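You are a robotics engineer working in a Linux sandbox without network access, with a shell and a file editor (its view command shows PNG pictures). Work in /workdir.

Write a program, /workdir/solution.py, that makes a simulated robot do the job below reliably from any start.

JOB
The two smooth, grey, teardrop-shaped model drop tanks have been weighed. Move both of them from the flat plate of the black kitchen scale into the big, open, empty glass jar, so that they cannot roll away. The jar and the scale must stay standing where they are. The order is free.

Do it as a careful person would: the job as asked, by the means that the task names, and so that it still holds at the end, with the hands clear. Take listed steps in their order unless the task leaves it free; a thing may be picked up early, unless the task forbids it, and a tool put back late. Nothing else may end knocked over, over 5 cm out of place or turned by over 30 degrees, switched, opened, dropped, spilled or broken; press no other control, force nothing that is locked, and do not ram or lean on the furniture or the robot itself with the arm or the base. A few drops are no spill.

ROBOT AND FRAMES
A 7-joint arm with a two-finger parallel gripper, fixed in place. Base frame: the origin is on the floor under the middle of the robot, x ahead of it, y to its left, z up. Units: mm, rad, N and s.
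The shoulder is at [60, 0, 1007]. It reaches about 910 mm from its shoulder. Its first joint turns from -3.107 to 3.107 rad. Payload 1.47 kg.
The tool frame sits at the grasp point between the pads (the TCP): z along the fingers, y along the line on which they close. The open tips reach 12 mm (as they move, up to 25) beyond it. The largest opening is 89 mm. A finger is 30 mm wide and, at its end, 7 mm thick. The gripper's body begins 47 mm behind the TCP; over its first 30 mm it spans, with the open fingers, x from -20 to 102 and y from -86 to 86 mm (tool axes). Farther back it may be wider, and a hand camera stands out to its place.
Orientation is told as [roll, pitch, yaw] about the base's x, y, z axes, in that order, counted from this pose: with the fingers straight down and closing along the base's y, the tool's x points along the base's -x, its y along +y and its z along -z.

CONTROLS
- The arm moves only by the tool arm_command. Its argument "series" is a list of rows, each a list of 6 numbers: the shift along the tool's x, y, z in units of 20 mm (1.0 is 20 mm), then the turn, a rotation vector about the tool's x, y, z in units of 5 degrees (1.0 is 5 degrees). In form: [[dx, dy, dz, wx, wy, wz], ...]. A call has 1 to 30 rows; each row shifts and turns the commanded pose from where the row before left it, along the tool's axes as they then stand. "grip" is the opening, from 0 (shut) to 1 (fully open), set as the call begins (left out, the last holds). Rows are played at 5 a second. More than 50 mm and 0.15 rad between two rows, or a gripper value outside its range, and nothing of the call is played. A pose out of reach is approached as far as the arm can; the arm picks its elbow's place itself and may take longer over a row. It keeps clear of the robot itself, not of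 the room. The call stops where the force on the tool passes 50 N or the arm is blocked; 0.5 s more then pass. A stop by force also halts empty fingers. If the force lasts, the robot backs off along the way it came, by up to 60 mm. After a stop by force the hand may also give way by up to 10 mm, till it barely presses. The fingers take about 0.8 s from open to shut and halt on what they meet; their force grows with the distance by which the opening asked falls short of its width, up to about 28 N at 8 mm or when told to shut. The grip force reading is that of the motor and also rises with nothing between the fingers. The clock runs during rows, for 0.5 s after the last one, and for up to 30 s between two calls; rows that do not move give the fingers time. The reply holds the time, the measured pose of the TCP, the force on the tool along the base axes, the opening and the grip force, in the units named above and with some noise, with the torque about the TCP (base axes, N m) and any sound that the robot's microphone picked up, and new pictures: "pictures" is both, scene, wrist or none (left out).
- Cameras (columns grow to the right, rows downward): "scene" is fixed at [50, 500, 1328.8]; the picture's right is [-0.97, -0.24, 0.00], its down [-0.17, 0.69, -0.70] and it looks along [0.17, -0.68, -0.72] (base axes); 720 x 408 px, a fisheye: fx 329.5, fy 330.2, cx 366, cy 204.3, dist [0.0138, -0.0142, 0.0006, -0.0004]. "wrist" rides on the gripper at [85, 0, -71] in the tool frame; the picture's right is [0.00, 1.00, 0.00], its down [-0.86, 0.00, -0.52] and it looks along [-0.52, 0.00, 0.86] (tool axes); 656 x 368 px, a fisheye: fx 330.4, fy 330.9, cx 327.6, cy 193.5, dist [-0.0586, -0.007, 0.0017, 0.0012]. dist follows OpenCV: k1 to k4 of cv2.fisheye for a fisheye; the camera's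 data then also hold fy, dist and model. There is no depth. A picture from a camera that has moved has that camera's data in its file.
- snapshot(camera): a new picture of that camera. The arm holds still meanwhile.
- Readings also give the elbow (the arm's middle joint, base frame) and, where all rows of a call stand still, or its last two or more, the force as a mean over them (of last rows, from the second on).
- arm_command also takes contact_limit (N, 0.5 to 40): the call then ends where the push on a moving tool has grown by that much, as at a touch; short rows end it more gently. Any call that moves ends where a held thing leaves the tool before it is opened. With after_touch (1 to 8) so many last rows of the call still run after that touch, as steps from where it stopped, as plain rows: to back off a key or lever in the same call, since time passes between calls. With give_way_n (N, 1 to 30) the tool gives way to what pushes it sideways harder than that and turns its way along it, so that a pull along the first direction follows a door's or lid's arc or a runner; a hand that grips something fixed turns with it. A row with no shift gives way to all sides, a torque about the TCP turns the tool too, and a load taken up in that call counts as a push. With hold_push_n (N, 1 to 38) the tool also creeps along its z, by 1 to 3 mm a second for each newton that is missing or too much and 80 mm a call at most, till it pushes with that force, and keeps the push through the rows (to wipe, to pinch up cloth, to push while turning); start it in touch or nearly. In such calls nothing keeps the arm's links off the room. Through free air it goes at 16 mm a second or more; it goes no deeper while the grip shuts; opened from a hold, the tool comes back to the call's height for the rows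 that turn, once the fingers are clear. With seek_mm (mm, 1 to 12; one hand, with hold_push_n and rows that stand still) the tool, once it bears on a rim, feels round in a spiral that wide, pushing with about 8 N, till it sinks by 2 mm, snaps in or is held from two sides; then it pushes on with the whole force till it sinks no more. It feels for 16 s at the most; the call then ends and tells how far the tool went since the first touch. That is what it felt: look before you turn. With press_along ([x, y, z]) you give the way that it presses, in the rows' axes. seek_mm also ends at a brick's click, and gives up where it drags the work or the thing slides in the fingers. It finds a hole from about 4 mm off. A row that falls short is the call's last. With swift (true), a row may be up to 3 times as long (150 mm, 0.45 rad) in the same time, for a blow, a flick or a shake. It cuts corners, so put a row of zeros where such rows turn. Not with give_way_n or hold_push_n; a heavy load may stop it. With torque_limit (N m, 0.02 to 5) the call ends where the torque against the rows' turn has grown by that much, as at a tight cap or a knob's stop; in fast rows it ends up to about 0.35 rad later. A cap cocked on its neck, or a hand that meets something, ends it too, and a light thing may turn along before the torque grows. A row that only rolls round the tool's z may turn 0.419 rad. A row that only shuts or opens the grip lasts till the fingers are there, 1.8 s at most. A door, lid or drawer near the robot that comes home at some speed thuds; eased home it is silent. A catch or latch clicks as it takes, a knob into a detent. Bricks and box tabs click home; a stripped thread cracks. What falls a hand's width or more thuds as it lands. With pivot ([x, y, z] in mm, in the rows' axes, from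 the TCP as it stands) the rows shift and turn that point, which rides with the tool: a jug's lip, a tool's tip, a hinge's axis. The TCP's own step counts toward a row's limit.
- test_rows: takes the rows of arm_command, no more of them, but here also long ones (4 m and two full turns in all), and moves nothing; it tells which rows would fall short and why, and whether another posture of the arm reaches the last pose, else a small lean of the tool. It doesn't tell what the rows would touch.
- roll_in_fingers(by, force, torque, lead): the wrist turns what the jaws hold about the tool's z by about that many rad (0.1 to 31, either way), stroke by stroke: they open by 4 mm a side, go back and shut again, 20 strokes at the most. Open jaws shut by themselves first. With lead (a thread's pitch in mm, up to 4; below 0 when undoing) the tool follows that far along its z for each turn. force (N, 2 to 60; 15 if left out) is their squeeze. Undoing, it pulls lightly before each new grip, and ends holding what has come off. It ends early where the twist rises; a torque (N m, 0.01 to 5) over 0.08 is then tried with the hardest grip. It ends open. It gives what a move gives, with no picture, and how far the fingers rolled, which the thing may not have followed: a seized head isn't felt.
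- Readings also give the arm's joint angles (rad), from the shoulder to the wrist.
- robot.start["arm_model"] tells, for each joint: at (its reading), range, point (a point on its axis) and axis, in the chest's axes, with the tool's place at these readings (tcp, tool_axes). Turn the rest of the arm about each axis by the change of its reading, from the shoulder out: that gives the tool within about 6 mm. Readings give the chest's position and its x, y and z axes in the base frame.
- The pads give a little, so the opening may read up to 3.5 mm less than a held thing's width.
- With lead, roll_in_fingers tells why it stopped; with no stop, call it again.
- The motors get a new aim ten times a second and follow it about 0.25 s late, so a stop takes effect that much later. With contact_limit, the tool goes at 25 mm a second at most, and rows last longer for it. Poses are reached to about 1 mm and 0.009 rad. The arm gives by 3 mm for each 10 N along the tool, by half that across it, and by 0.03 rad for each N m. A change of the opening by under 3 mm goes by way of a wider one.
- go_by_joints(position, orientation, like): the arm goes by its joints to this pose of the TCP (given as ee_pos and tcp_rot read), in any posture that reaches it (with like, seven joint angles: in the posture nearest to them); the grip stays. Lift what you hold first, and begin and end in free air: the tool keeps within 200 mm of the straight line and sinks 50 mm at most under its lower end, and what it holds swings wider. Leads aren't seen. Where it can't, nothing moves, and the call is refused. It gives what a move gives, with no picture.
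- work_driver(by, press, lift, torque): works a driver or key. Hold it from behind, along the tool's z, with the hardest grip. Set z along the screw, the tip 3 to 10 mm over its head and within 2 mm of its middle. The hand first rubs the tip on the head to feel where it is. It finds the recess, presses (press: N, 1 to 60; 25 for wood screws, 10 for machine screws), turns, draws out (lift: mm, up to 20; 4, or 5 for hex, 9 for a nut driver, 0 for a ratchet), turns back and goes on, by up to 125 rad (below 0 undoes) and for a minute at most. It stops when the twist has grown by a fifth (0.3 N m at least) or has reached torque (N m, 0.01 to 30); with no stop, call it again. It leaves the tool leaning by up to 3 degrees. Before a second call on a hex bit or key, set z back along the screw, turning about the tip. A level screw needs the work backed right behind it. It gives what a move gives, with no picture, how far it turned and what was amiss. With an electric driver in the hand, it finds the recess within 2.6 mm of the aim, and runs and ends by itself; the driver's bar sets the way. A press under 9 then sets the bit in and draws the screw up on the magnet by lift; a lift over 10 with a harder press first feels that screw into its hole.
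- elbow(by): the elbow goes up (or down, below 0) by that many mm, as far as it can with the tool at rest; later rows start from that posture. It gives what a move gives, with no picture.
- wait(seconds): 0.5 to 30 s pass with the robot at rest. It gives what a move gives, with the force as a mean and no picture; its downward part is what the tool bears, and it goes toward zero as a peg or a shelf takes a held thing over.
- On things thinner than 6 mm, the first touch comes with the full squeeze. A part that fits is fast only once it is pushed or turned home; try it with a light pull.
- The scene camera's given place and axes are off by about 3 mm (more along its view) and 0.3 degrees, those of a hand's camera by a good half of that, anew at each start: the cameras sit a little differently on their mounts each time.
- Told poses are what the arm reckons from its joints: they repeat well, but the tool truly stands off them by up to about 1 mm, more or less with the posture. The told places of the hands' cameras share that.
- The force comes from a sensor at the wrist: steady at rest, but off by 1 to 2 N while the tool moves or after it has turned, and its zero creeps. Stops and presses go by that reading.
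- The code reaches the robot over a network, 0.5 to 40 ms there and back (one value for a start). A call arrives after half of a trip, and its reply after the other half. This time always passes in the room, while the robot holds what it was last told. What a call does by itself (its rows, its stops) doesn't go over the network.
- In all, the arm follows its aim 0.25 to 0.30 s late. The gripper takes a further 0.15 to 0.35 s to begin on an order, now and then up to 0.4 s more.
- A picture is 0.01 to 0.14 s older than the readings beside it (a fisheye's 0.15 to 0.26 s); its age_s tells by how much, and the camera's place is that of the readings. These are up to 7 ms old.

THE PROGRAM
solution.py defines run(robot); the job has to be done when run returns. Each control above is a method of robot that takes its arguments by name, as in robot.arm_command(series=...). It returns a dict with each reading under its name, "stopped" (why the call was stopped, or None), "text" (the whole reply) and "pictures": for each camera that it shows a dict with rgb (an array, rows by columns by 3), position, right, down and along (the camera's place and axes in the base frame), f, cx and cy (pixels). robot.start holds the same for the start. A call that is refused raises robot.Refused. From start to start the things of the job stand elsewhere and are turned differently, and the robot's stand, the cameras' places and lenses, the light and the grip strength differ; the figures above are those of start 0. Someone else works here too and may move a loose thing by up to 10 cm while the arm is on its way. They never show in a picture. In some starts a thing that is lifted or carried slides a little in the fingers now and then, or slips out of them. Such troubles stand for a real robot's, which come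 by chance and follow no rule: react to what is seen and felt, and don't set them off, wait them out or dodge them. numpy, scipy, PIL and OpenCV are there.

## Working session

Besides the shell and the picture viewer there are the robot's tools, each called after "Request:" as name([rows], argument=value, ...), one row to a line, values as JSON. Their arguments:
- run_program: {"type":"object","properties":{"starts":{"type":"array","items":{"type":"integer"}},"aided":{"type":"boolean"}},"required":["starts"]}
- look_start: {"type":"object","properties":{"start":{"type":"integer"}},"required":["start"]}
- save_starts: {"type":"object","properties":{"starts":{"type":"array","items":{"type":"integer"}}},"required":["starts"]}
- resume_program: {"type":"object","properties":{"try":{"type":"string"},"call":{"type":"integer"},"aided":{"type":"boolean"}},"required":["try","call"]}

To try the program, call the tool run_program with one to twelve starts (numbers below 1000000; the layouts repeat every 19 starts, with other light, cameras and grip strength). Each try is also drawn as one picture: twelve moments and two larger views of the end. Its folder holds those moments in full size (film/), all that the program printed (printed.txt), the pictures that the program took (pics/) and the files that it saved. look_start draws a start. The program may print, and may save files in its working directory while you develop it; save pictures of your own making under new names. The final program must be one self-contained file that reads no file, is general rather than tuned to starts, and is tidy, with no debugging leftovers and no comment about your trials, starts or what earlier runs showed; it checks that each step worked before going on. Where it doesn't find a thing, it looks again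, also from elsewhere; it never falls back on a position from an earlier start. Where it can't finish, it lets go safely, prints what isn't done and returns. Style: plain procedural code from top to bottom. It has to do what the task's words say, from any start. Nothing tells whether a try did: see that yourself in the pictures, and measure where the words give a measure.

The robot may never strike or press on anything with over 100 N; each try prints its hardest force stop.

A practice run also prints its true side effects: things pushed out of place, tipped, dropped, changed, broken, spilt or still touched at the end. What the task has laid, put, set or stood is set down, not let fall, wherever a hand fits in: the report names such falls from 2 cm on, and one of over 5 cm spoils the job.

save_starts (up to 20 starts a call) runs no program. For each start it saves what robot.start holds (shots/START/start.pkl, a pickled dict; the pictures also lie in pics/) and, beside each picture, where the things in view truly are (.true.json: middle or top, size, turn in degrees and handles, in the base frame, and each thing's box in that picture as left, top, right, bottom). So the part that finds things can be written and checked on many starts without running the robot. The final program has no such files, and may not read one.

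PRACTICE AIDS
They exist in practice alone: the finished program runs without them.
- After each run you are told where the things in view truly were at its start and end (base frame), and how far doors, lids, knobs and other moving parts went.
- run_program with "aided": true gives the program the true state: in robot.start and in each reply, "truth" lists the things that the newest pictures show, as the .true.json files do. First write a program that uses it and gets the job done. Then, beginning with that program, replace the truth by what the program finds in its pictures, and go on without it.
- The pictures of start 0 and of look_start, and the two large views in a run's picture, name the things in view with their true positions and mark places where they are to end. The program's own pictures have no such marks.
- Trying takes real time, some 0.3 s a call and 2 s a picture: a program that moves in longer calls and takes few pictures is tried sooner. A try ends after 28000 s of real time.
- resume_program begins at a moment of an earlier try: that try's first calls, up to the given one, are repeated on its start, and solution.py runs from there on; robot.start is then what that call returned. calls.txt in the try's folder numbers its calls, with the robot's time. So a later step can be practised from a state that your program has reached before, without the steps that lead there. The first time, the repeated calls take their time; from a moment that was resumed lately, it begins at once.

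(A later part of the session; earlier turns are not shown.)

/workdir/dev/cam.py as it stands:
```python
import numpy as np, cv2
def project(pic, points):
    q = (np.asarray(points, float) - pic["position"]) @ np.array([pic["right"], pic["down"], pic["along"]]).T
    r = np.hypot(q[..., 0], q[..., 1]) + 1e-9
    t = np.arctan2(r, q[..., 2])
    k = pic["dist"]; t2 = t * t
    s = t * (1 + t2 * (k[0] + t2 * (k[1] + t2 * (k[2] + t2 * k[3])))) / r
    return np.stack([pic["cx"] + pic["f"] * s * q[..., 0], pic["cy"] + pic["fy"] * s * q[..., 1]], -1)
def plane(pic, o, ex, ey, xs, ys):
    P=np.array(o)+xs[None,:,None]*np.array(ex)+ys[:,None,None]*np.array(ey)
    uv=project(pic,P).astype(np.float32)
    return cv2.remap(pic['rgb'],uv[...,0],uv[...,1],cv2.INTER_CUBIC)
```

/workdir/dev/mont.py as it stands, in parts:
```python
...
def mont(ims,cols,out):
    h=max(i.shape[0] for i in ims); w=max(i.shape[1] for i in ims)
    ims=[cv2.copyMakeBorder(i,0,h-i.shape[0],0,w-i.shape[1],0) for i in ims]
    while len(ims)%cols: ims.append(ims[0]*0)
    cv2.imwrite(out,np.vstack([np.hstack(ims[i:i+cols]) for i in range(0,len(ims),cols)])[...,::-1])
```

Request:
run_program(starts=[1,3,5,6,7,9,10,11,12,14,17,18], aided=true)

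```text
start 1: the program ran to its end; ended at 23 s after 15 calls; force stops 0; side effects: none; picture: runs/004_start1/film.png
truly, at the start (base frame, mm): model drop tank middle [529.0, 379.0, 769.0], turned -119.0 degrees; waste jar middle [453.0, 509.0, 786.0], turned 149.0 degrees; model drop tank middle [587.0, 284.0, 769.0], turned -61.0 degrees; kitchen scale tare button middle [558.0, 240.0, 759.0], slid to -0.0 (shut 0.0, open 2.0)
truly, at the end (base frame, mm): model drop tank middle [529.0, 379.0, 769.0], turned -119.0 degrees; waste jar middle [453.0, 509.0, 786.0], turned 149.0 degrees; model drop tank middle [587.0, 284.0, 769.0], turned -61.0 degrees; art brush middle [615.0, 502.0, 745.0], turned -37.0 degrees; spare mixing cup middle [502.0, 693.0, 759.0], turned -5.0 degrees; paint stirrer middle [396.0, 685.0, 742.0], turned -47.0 degrees; spare mixing cup middle [566.0, 693.0, 759.0], turned 35.0 degrees; kitchen scale middle [580.0, 339.0, 749.0], turned -45.0 degrees; paint stirrer middle [414.0, 718.0, 742.0], turned -41.0 degrees; spare mixing cup middle [523.0, 764.0, 759.0], turned -45.0 degrees; kitchen scale tare button middle [558.0, 240.0, 759.0], slid to -0.0 (shut 0.0, open 2.0); waste jar lid middle [725.0, 675.0, 746.0], turned -45.0 degrees; sponge middle [778.0, 537.0, 756.0]; air hose middle [482.0, 906.0, 763.0]; left model wing middle [815.0, 292.0, 747.0], turned -45.0 degrees; shaker switch middle [661.0, 874.0, 754.0], turned to -14.0 degrees (shut -14.0, open 14.0)
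truly, parts that move: kitchen scale tare button slides from 0 (shut) to 2 (open) mm: -0 at the start, -0 to -0 on the way, -0 at the end; shaker switch turns from -14 (shut) to 14 (open) degrees: -14 at the start, -14 to -14 on the way, -14 at the end

start 3: the program ran to its end; ended at 23 s after 15 calls; force stops 0; side effects: none; picture: runs/004_start3/film.png
truly, at the start (base frame, mm): model drop tank middle [522.0, 328.0, 769.0], turned 7.0 degrees; waste jar middle [437.0, 508.0, 786.0], turned -129.0 degrees; model drop tank middle [611.0, 312.0, 769.0], turned -135.0 degrees; kitchen scale tare button middle [558.0, 240.0, 759.0], slid to -0.0 (shut 0.0, open 2.0)
truly, at the end (base frame, mm): model drop tank middle [522.0, 328.0, 769.0], turned 7.0 degrees; waste jar middle [437.0, 508.0, 786.0], turned -129.0 degrees; model drop tank middle [611.0, 312.0, 769.0], turned -135.0 degrees; paint stirrer middle [396.0, 685.0, 742.0], turned -47.0 degrees; spare mixing cup middle [502.0, 693.0, 759.0], turned -5.0 degrees; art brush middle [615.0, 502.0, 745.0], turned -37.0 degrees; paint stirrer middle [414.0, 718.0, 742.0], turned -41.0 degrees; kitchen scale middle [580.0, 339.0, 749.0], turned -45.0 degrees; spare mixing cup middle [566.0, 693.0, 759.0], turned 35.0 degrees; spare mixing cup middle [523.0, 764.0, 759.0], turned -45.0 degrees; kitchen scale tare button middle [558.0, 240.0, 759.0], slid to -0.0 (shut 0.0, open 2.0); waste jar lid middle [725.0, 675.0, 746.0], turned -45.0 degrees; sponge middle [778.0, 537.0, 756.0]; air hose middle [482.0, 906.0, 763.0]; left model wing middle [815.0, 292.0, 747.0], turned -45.0 degrees; airbrush middle [285.0, 910.0, 827.0], turned -31.0 degrees
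truly, parts that move: kitchen scale tare button slides from 0 (shut) to 2 (open) mm: -0 at the start, -0 to -0 on the way, -0 at the end; shaker switch turns from -14 (shut) to 14 (open) degrees: -14 at the start, -14 to -14 on the way, -14 at the end

start 5: the program ran to its end; ended at 23 s after 15 calls; force stops 0; side effects: none; picture: runs/004_start5/film.png
truly, at the start (base frame, mm): model drop tank middle [541.0, 316.0, 769.0], turned -137.0 degrees; waste jar middle [266.0, 471.0, 786.0], turned 155.0 degrees; model drop tank middle [646.0, 304.0, 769.0], turned -145.0 degrees
truly, at the end (base frame, mm): model drop tank middle [541.0, 316.0, 769.0], turned -137.0 degrees; waste jar middle [313.0, 442.0, 786.0], turned 154.0 degrees; model drop tank middle [646.0, 304.0, 769.0], turned -145.0 degrees; paint stirrer middle [396.0, 686.0, 742.0], turned -47.0 degrees; paint stirrer middle [414.0, 718.0, 742.0], turned -41.0 degrees; spare mixing cup middle [502.0, 693.0, 759.0], turned -5.0 degrees; kitchen scale middle [580.0, 340.0, 749.0], turned -45.0 degrees; art brush middle [615.0, 502.0, 745.0], turned -37.0 degrees; kitchen scale tare button middle [558.0, 240.0, 759.0], slid to -0.0 (shut 0.0, open 2.0); spare mixing cup middle [565.0, 693.0, 759.0], turned 35.0 degrees; spare mixing cup middle [523.0, 764.0, 759.0], turned -45.0 degrees; airbrush holder middle [261.0, 903.0, 791.0], turned -45.0 degrees
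truly, parts that move: kitchen scale tare button slides from 0 (shut) to 2 (open) mm: -0 at the start, -0 to -0 on the way, -0 at the end; airbrush trigger slides from 0 (shut) to 4 (open) mm: -0 at the start, -0 to -0 on the way, -0 at the end

start 6: the program ran to its end; ended at 23 s after 15 calls; force stops 0; side effects: none; picture: runs/004_start6/film.png
truly, at the start (base frame, mm): model drop tank middle [656.0, 405.0, 769.0], turned -160.0 degrees; waste jar middle [484.0, 588.0, 786.0], turned -125.0 degrees; model drop tank middle [705.0, 290.0, 769.0], turned 41.0 degrees; kitchen scale tare button middle [629.0, 240.0, 759.0], slid to -0.0 (shut 0.0, open 2.0); kitchen scale middle [650.0, 340.0, 749.0], turned -45.0 degrees
truly, at the end (base frame, mm): model drop tank middle [656.0, 405.0, 769.0], turned -160.0 degrees; waste jar middle [446.0, 554.0, 786.0], turned -126.0 degrees; model drop tank middle [705.0, 290.0, 769.0], turned 41.0 degrees; paint stirrer middle [467.0, 686.0, 742.0], turned -47.0 degrees; spare mixing cup middle [572.0, 693.0, 759.0], turned -5.0 degrees; paint stirrer middle [485.0, 718.0, 742.0], turned -41.0 degrees; spare mixing cup middle [636.0, 693.0, 759.0], turned 35.0 degrees; spare mixing cup middle [594.0, 764.0, 759.0], turned -45.0 degrees; art brush middle [686.0, 502.0, 745.0], turned -37.0 degrees; kitchen scale middle [650.0, 340.0, 749.0], turned -45.0 degrees; air hose middle [552.0, 906.0, 763.0]; waste jar lid middle [795.0, 676.0, 746.0], turned -45.0 degrees; airbrush middle [356.0, 910.0, 827.0], turned -31.0 degrees; airbrush holder middle [331.0, 903.0, 791.0], turned -45.0 degrees; sponge middle [848.0, 538.0, 756.0]; kitchen scale tare button middle [629.0, 240.0, 759.0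], slid to -0.0 (shut 0.0, open 2.0)
truly, parts that move: kitchen scale tare button slides from 0 (shut) to 2 (open) mm: -0 at the start, -0 to -0 on the way, -0 at the end; airbrush trigger slides from 0 (shut) to 4 (open) mm: -0 at the start, -0 to -0 on the way, -0 at the end

start 7: the program ran to its end; ended at 23 s after 15 calls; force stops 0; side effects: none; picture: runs/004_start7/film.png
truly, at the start (base frame, mm): model drop tank middle [571.0, 381.0, 769.0], turned -64.0 degrees; waste jar middle [291.0, 392.0, 786.0], turned 131.0 degrees; model drop tank middle [576.0, 271.0, 769.0], turned 156.0 degrees; kitchen scale tare button middle [522.0, 205.0, 759.0], slid to -0.0 (shut 0.0, open 2.0); kitchen scale middle [544.0, 304.0, 749.0], turned -45.0 degrees
truly, at the end (base frame, mm): model drop tank middle [571.0, 381.0, 769.0], turned -64.0 degrees; waste jar middle [291.0, 392.0, 786.0], turned 131.0 degrees; model drop tank middle [576.0, 271.0, 769.0], turned 156.0 degrees; kitchen scale middle [544.0, 304.0, 749.0], turned -45.0 degrees; paint stirrer middle [361.0, 650.0, 742.0], turned -47.0 degrees; kitchen scale tare button middle [522.0, 205.0, 759.0], slid to -0.0 (shut 0.0, open 2.0); paint stirrer middle [379.0, 682.0, 742.0], turned -41.0 degrees; art brush middle [580.0, 467.0, 745.0], turned -37.0 degrees; spare mixing cup middle [466.0, 658.0, 759.0], turned -5.0 degrees; spare mixing cup middle [530.0, 658.0, 759.0], turned 35.0 degrees; spare mixing cup middle [488.0, 729.0, 759.0], turned -45.0 degrees
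truly, parts that move: kitchen scale tare button slides from 0 (shut) to 2 (open) mm: -0 at the start, -0 to -0 on the way, -0 at the end; airbrush trigger slides from 0 (shut) to 4 (open) mm: -0 at the start, -0 to -0 on the way, -0 at the end

start 9: the program ran to its end; ended at 23 s after 15 calls; force stops 0; side effects: none; picture: runs/004_start9/film.png
truly, at the start (base frame, mm): model drop tank middle [542.0, 345.0, 769.0], turned 58.0 degrees; waste jar middle [387.0, 362.0, 786.0], turned -34.0 degrees; model drop tank middle [621.0, 316.0, 769.0], turned 2.0 degrees; kitchen scale tare button middle [522.0, 205.0, 759.0], slid to -0.0 (shut 0.0, open 2.0); kitchen scale middle [544.0, 304.0, 749.0], turned -45.0 degrees
truly, at the end (base frame, mm): model drop tank middle [542.0, 345.0, 769.0], turned 58.0 degrees; waste jar middle [387.0, 362.0, 786.0], turned -34.0 degrees; model drop tank middle [621.0, 316.0, 769.0], turned 2.0 degrees; kitchen scale middle [544.0, 304.0, 749.0], turned -45.0 degrees; kitchen scale tare button middle [522.0, 205.0, 759.0], slid to -0.0 (shut 0.0, open 2.0); art brush middle [580.0, 467.0, 745.0], turned -37.0 degrees; paint stirrer middle [361.0, 650.0, 742.0], turned -47.0 degrees; spare mixing cup middle [466.0, 658.0, 759.0], turned -5.0 degrees; paint stirrer middle [379.0, 682.0, 742.0], turned -41.0 degrees; spare mixing cup middle [530.0, 658.0, 759.0], turned 35.0 degrees; spare mixing cup middle [488.0, 729.0, 759.0], turned -45.0 degrees; sponge middle [742.0, 502.0, 756.0]; left model wing middle [779.0, 257.0, 747.0], turned -45.0 degrees; waste jar lid middle [689.0, 640.0, 746.0], turned -45.0 degrees
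truly, parts that move: kitchen scale tare button slides from 0 (shut) to 2 (open) mm: -0 at the start, -0 to -0 on the way, -0 at the end; airbrush trigger slides from 0 (shut) to 4 (open) mm: -0 at the start, -0 to -0 on the way, -0 at the end

start 10: the program ran to its end; ended at 24 s after 15 calls; force stops 0; side effects: none; picture: runs/004_start10/film.png
truly, at the start (base frame, mm): model drop tank middle [583.0, 368.0, 769.0], turned -61.0 degrees; waste jar middle [384.0, 583.0, 786.0], turned -168.0 degrees; model drop tank middle [686.0, 403.0, 769.0], turned -151.0 degrees
truly, at the end (base frame, mm): model drop tank middle [583.0, 368.0, 769.0], turned -61.0 degrees; waste jar middle [384.0, 583.0, 786.0], turned -168.0 degrees; model drop tank middle [686.0, 403.0, 769.0], turned -151.0 degrees; paint stirrer middle [431.0, 721.0, 742.0], turned -47.0 degrees; paint stirrer middle [449.0, 753.0, 742.0], turned -41.0 degrees; spare mixing cup middle [537.0, 729.0, 759.0], turned -5.0 degrees; spare mixing cup middle [601.0, 729.0, 759.0], turned 35.0 degrees; spare mixing cup middle [558.0, 799.0, 759.0], turned -45.0 degrees; art brush middle [650.0, 538.0, 745.0], turned -37.0 degrees; kitchen scale middle [615.0, 375.0, 749.0], turned -45.0 degrees; airbrush holder middle [296.0, 938.0, 791.0], turned -45.0 degrees; kitchen scale tare button middle [593.0, 275.0, 759.0], slid to -0.0 (shut 0.0, open 2.0); air hose middle [517.0, 941.0, 763.0]; waste jar lid middle [760.0, 711.0, 746.0], turned -45.0 degrees; sponge middle [813.0, 573.0, 756.0]
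truly, parts that move: kitchen scale tare button slides from 0 (shut) to 2 (open) mm: -0 at the start, -0 to -0 on the way, -0 at the end; airbrush trigger slides from 0 (shut) to 4 (open) mm: -0 at the start, -0 to -0 on the way, -0 at the end

start 11: the program ran to its end; ended at 23 s after 15 calls; force stops 0; side effects: none; picture: runs/004_start11/film.png
truly, at the start (base frame, mm): model drop tank middle [625.0, 384.0, 769.0], turned 23.0 degrees; waste jar middle [337.0, 436.0, 786.0], turned 155.0 degrees; model drop tank middle [622.0, 227.0, 769.0], turned 16.0 degrees; kitchen scale tare button middle [593.0, 205.0, 759.0], slid to -0.0 (shut 0.0, open 2.0)
truly, at the end (base frame, mm): model drop tank middle [625.0, 384.0, 769.0], turned 23.0 degrees; waste jar middle [337.0, 436.0, 786.0], turned 155.0 degrees; model drop tank middle [622.0, 227.0, 769.0], turned 16.0 degrees; paint stirrer middle [431.0, 650.0, 742.0], turned -47.0 degrees; paint stirrer middle [449.0, 682.0, 742.0], turned -41.0 degrees; spare mixing cup middle [537.0, 658.0, 759.0], turned -5.0 degrees; kitchen scale middle [615.0, 304.0, 749.0], turned -45.0 degrees; art brush middle [650.0, 467.0, 745.0], turned -37.0 degrees; spare mixing cup middle [601.0, 658.0, 759.0], turned 35.0 degrees; spare mixing cup middle [558.0, 729.0, 759.0], turned -45.0 degrees; airbrush trigger middle [322.0, 879.0, 846.0], slid to -0.0 (shut 0.0, open 4.0); airbrush holder middle [296.0, 868.0, 791.0], turned -45.0 degrees; airbrush middle [320.0, 874.0, 827.0], turned -31.0 degrees
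truly, parts that move: kitchen scale tare button slides from 0 (shut) to 2 (open) mm: -0 at the start, -0 to -0 on the way, -0 at the end; airbrush trigger slides from 0 (shut) to 4 (open) mm: -0 at the start, -0 to -0 on the way, -0 at the end

start 12: the program ran to its end; ended at 23 s after 15 calls; force stops 0; side effects: none; picture: runs/004_start12/film.png
truly, at the start (base frame, mm): model drop tank middle [604.0, 312.0, 769.0], turned -33.0 degrees; waste jar middle [385.0, 392.0, 786.0], turned -172.0 degrees; model drop tank middle [531.0, 234.0, 769.0], turned -159.0 degrees; kitchen scale tare button middle [523.0, 204.0, 759.0], slid to -0.0 (shut 0.0, open 2.0); kitchen scale middle [544.0, 304.0, 749.0], turned -45.0 degrees
truly, at the end (base frame, mm): model drop tank middle [604.0, 312.0, 769.0], turned -33.0 degrees; waste jar middle [385.0, 392.0, 786.0], turned -172.0 degrees; model drop tank middle [531.0, 234.0, 769.0], turned -159.0 degrees; kitchen scale middle [544.0, 304.0, 749.0], turned -45.0 degrees; art brush middle [580.0, 467.0, 745.0], turned -37.0 degrees; paint stirrer middle [361.0, 650.0, 742.0], turned -47.0 degrees; spare mixing cup middle [467.0, 658.0, 759.0], turned -5.0 degrees; paint stirrer middle [379.0, 682.0, 742.0], turned -41.0 degrees; spare mixing cup middle [530.0, 658.0, 759.0], turned 35.0 degrees; spare mixing cup middle [488.0, 728.0, 759.0], turned -45.0 degrees; sponge middle [742.0, 502.0, 756.0]; waste jar lid middle [689.0, 640.0, 746.0], turned -45.0 degrees; left model wing middle [780.0, 256.0, 747.0], turned -45.0 degrees
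truly, parts that move: kitchen scale tare button slides from 0 (shut) to 2 (open) mm: -0 at the start, -0 to -0 on the way, -0 at the end; airbrush trigger slides from 0 (shut) to 4 (open) mm: -0 at the start, -0 to -0 on the way, -0 at the end

start 14: the program ran to its end; ended at 25 s after 15 calls; force stops 0; side effects: none; picture: runs/004_start14/film.png
truly, at the start (base frame, mm): model drop tank middle [528.0, 428.0, 769.0], turned 97.0 degrees; waste jar middle [281.0, 672.0, 786.0], turned -148.0 degrees; model drop tank middle [580.0, 368.0, 769.0], turned 45.0 degrees
truly, at the end (base frame, mm): model drop tank middle [528.0, 428.0, 769.0], turned 97.0 degrees; waste jar middle [281.0, 672.0, 786.0], turned -148.0 degrees; model drop tank middle [580.0, 368.0, 769.0], turned 45.0 degrees; paint stirrer middle [361.0, 721.0, 742.0], turned -47.0 degrees; paint stirrer middle [379.0, 753.0, 742.0], turned -41.0 degrees; spare mixing cup middle [466.0, 729.0, 759.0], turned -5.0 degrees; spare mixing cup middle [488.0, 799.0, 759.0], turned -45.0 degrees; airbrush trigger middle [251.0, 950.0, 846.0], slid to -0.0 (shut 0.0, open 4.0); spare mixing cup middle [530.0, 729.0, 759.0], turned 35.0 degrees; airbrush middle [250.0, 945.0, 827.0], turned -31.0 degrees; airbrush holder middle [225.0, 938.0, 791.0], turned -45.0 degrees; air hose middle [446.0, 941.0, 763.0]; art brush middle [580.0, 538.0, 745.0], turned -37.0 degrees; kitchen scale middle [544.0, 375.0, 749.0], turned -45.0 degrees; pressure knob middle [460.0, 1047.0, 806.0], turned to 120.0 degrees (shut 0.0, open 240.0); waste jar lid middle [689.0, 711.0, 746.0], turned -45.0 degrees
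truly, parts that move: kitchen scale tare button slides from 0 (shut) to 2 (open) mm: -0 at the start, -0 to -0 on the way, -0 at the end; airbrush trigger slides from 0 (shut) to 4 (open) mm: -0 at the start, -0 to -0 on the way, -0 at the end; pressure knob turns from 0 (shut) to 240 (open) degrees: 120 at the start, 120 to 120 on the way, 120 at the end

start 17: the program ran to its end; ended at 24 s after 15 calls; force stops 0; side effects: none; picture: runs/004_start17/film.png
truly, at the start (base frame, mm): model drop tank middle [588.0, 300.0, 769.0], turned 136.0 degrees; waste jar middle [394.0, 343.0, 786.0], turned -130.0 degrees; model drop tank middle [663.0, 362.0, 769.0], turned 113.0 degrees
truly, at the end (base frame, mm): model drop tank middle [588.0, 300.0, 769.0], turned 136.0 degrees; waste jar middle [394.0, 343.0, 786.0], turned -130.0 degrees; model drop tank middle [663.0, 362.0, 769.0], turned 113.0 degrees; kitchen scale middle [580.0, 340.0, 749.0], turned -45.0 degrees; kitchen scale tare button middle [558.0, 240.0, 759.0], slid to -0.0 (shut 0.0, open 2.0); art brush middle [615.0, 502.0, 745.0], turned -37.0 degrees; paint stirrer middle [396.0, 686.0, 742.0], turned -47.0 degrees; spare mixing cup middle [502.0, 693.0, 759.0], turned -5.0 degrees; paint stirrer middle [414.0, 718.0, 742.0], turned -41.0 degrees; spare mixing cup middle [565.0, 693.0, 759.0], turned 35.0 degrees; left model wing middle [815.0, 292.0, 747.0], turned -45.0 degrees; sponge middle [778.0, 538.0, 756.0]
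truly, parts that move: kitchen scale tare button slides from 0 (shut) to 2 (open) mm: -0 at the start, -0 to -0 on the way, -0 at the end

start 18: the program ran to its end; ended at 24 s after 15 calls; force stops 0; side effects: none; picture: runs/004_start18/film.png
truly, at the start (base frame, mm): model drop tank middle [633.0, 372.0, 769.0], turned -112.0 degrees; waste jar middle [300.0, 488.0, 786.0], turned -143.0 degrees; model drop tank middle [662.0, 267.0, 769.0], turned 54.0 degrees; kitchen scale tare button middle [593.0, 205.0, 759.0], slid to -0.0 (shut 0.0, open 2.0)
truly, at the end (base frame, mm): model drop tank middle [633.0, 372.0, 769.0], turned -112.0 degrees; waste jar middle [270.0, 547.0, 786.0], turned -142.0 degrees; model drop tank middle [662.0, 267.0, 769.0], turned 54.0 degrees; paint stirrer middle [431.0, 650.0, 742.0], turned -47.0 degrees; paint stirrer middle [449.0, 682.0, 742.0], turned -41.0 degrees; spare mixing cup middle [537.0, 658.0, 759.0], turned -5.0 degrees; spare mixing cup middle [601.0, 658.0, 759.0], turned 35.0 degrees; spare mixing cup middle [558.0, 729.0, 759.0], turned -45.0 degrees; art brush middle [650.0, 467.0, 745.0], turned -37.0 degrees; kitchen scale middle [615.0, 304.0, 749.0], turned -45.0 degrees; airbrush holder middle [296.0, 868.0, 791.0], turned -45.0 degrees; airbrush middle [320.0, 874.0, 827.0], turned -31.0 degrees; kitchen scale tare button middle [593.0, 205.0, 759.0], slid to -0.0 (shut 0.0, open 2.0)
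truly, parts that move: kitchen scale tare button slides from 0 (shut) to 2 (open) mm: -0 at the start, -0 to -0 on the way, -0 at the end; airbrush trigger slides from 0 (shut) to 4 (open) mm: -0 at the start, -0 to -0 on the way, -0 at the end
```

```bash
cd /workdir/dev; python3 -c "
import pickle; from mont import *
ims=[]
for s in (5,6,18):
    S=pickle.load(open(f'../runs/004_start{s}/shots.pkl','rb'))
    print(s,[(n,r['clock'],[t['centre'][:2] for t in r['truth'] if t['name']=='waste jar']) for n,r in S])
for s in (3,14,17):
    S=pickle.load(open(f'../runs/004_start{s}/shots.pkl','rb'))
    ims+=[S[i][1]['pictures']['wrist']['rgb'] for i in (2,4,6)]
mont(ims,3,'../pics/a.png')
"
```

```text
5 [('start', 0.0, [[266.0, 471.0]]), ('survey', 6.8, [[266.0, 471.0]]), ('survey', 9.3, [[266.0, 471.0]]), ('survey', 11.8, [[266.0, 471.0]]), ('jar', 16.7, [[266.0, 471.0]]), ('jar', 19.0, [[266.0, 471.0]]), ('hover', 21.5, [[266.0, 471.0]]), ('low', 23.2, [[313.0, 442.0]])]
6 [('start', 0.0, [[484.0, 588.0]]), ('survey', 6.7, [[484.0, 588.0]]), ('survey', 9.2, [[484.0, 588.0]]), ('survey', 11.7, [[484.0, 588.0]]), ('jar', 16.4, [[484.0, 588.0]]), ('jar', 18.3, [[484.0, 588.0]]), ('hover', 20.9, [[484.0, 588.0]]), ('low', 22.8, [[446.0, 554.0]])]
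18 [('start', 0.0, [[300.0, 488.0]]), ('survey', 6.9, [[300.0, 488.0]]), ('survey', 9.5, [[300.0, 488.0]]), ('survey', 12.0, [[300.0, 488.0]]), ('jar', 17.0, [[300.0, 488.0]]), ('jar', 19.3, [[300.0, 488.0]]), ('hover', 21.8, [[300.0, 488.0]]), ('low', 23.7, [[270.0, 547.0]])]
```

View /workdir/pics/a.png

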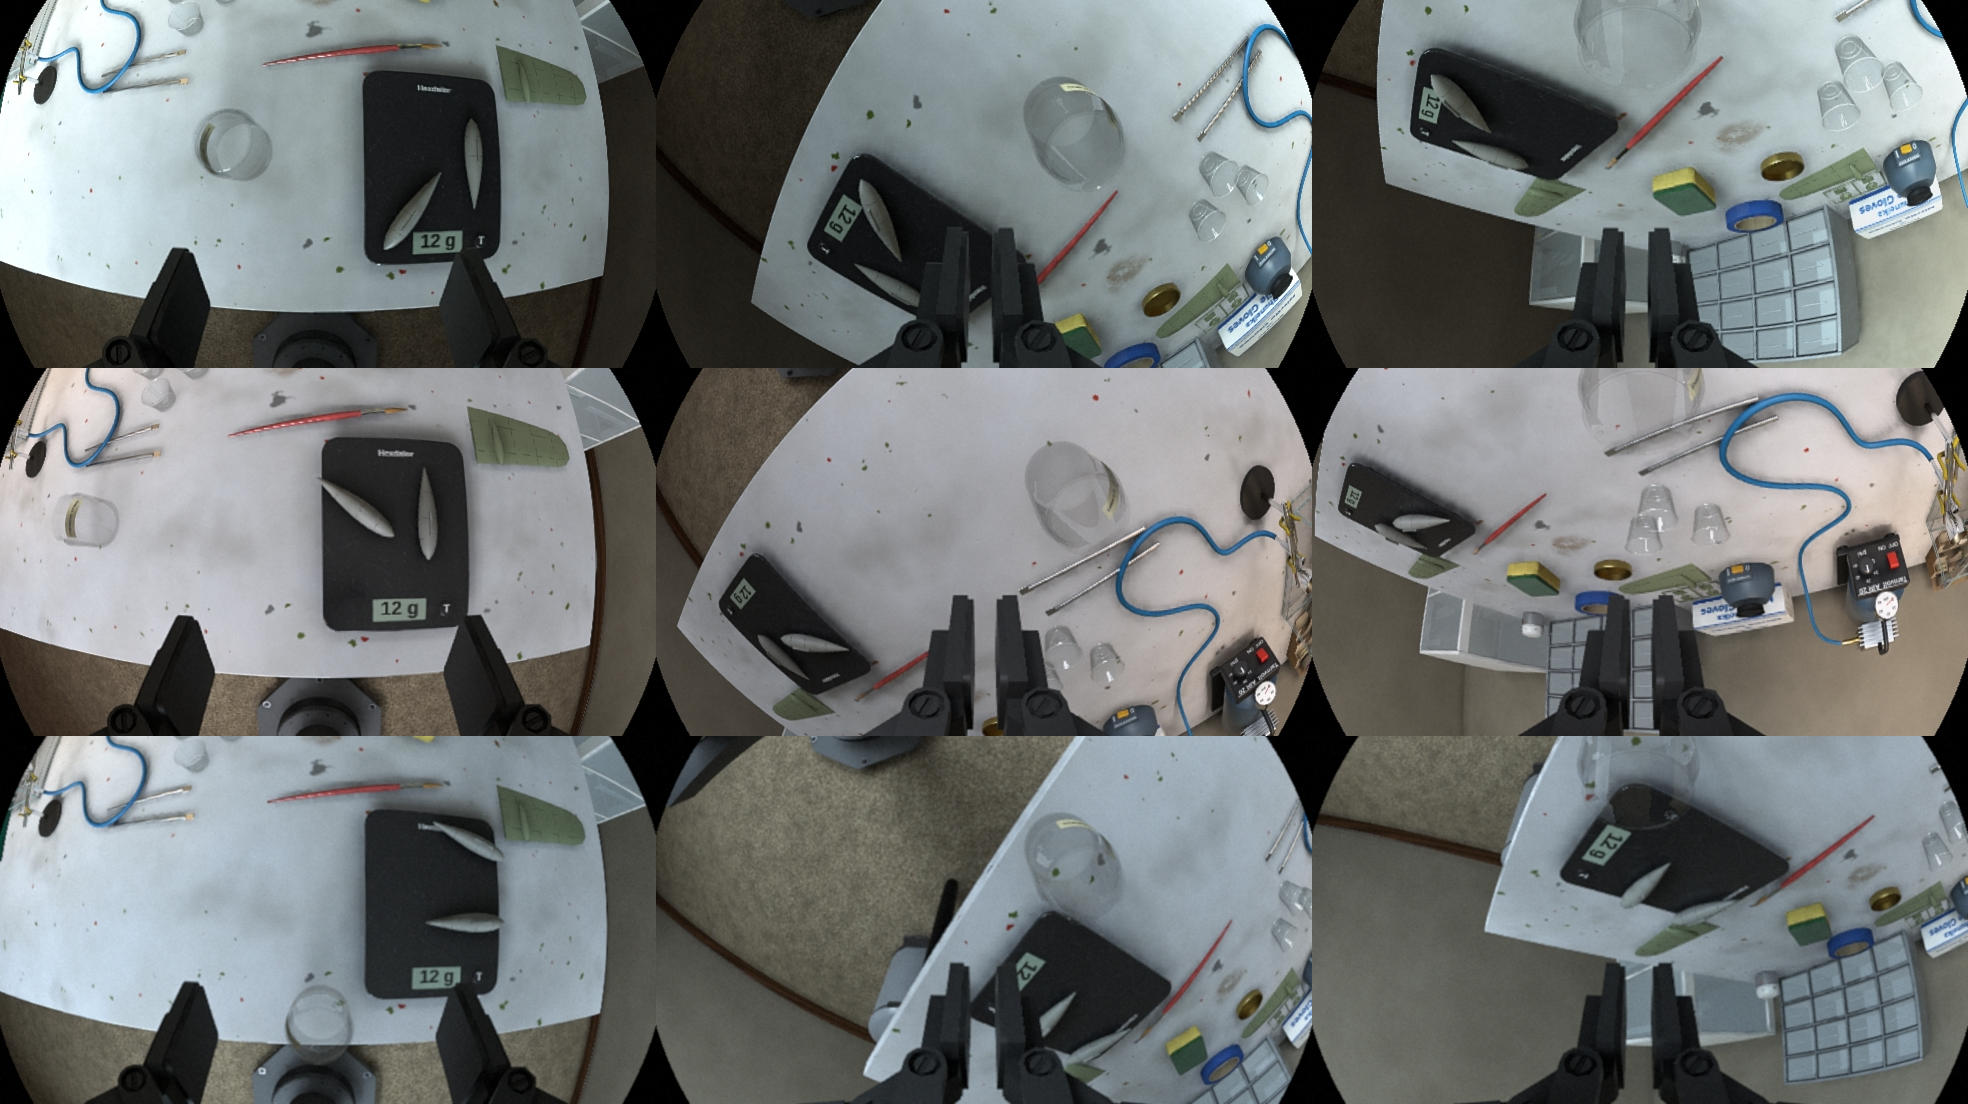

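```bash
cd /workdir/dev; cat > m2.py <<'EOF'
from cam import *; from mont import *
import pickle,glob
from scipy.ndimage import map_coordinates
def edges(pic,floor,sig=1.1):
    g=cv2.GaussianBlur(np.log(pic['rgb'].astype(np.float32).mean(2)+10),(0,0),sig)
    G=cv2.Scharr(g,-1,1,0)/32+1j*cv2.Scharr(g,-1,0,1)/32
    P=np.abs(G)**2
    return G*G/(cv2.dilate(P,np.ones((5,5)))+floor**2),G
rs=np.arange(18,40,.5); zs=np.arange(100,-6,-1.)
acc={}
for f in sorted(glob.glob('../runs/004_*/shots.pkl')):
    S=pickle.load(open(f,'rb'))
    for n,r in S[1:6]:
        p=r['pictures']['wrist']; c=np.array([t for t in r['truth'] if t['name']=='waste jar'][0]['centre']); c[2]=740
        F,G=edges(p,.005)
        g=p['rgb'].mean(2); 
        if r is S[2][1]: print(f[8:19],np.percentile(g,75).round(),np.median(np.abs(G)[g>np.percentile(g,60)]).round(4))
        a0=np.arctan2(*(c-p['position'])[1::-1])
        for side,angs in (('far',np.linspace(-1,1,21)),('side',np.r_[np.linspace(1.2,1.9,8),-np.linspace(1.2,1.9,8)]),('near',np.pi+np.linspace(-1,1,21))):
            a=a0+angs; e=np.stack([np.cos(a),np.sin(a),0*a],-1); t=np.cross([0,0,1],e)
            X=c+rs[None,:,None,None]*e+zs[:,None,None,None]*np.array([0,0,1.])
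            u=project(p,X); v=project(p,X+t*.1)-u; v=v[...,0]+1j*v[...,1]; v/=abs(v)
            s=-(map_coordinates(F,[u[...,1],u[...,0]],order=1)*np.conj(v*v)).real.mean(-1)
            acc.setdefault((n,side),[]).append(s)
ims=[]
for k,v in acc.items():
    m=np.mean(v,0); im=cv2.applyColorMap(np.clip(m*400,0,255).astype(np.uint8),cv2.COLORMAP_JET)[...,::-1]
    im=cv2.resize(im,None,fx=4,fy=6,interpolation=0)
    for z in range(0,100,10): cv2.line(im,(0,(100-z)*6+3),(15,(100-z)*6+3),(255,255,255))
    for x in range(20,40,5): cv2.line(im,((x-18)*8+2,0),((x-18)*8+2,640),(128,128,128))
    ims.append(cv2.putText(im,' '.join(k),(0,15),0,.5,(255,255,255)))
mont(ims,6,'../pics/a.png')
EOF
python3 m2.py
```

```text
004_start1/ 200.0 0.0025
004_start10 170.0 0.003
004_start11 168.0 0.0035
004_start12 171.0 0.0044
004_start14 184.0 0.0032
004_start17 183.0 0.0035
004_start18 193.0 0.003
004_start3/ 175.0 0.0033
004_start5/ 206.0 0.0026
004_start6/ 175.0 0.0041
004_start7/ 173.0 0.0045
004_start9/ 221.0 0.0028
```

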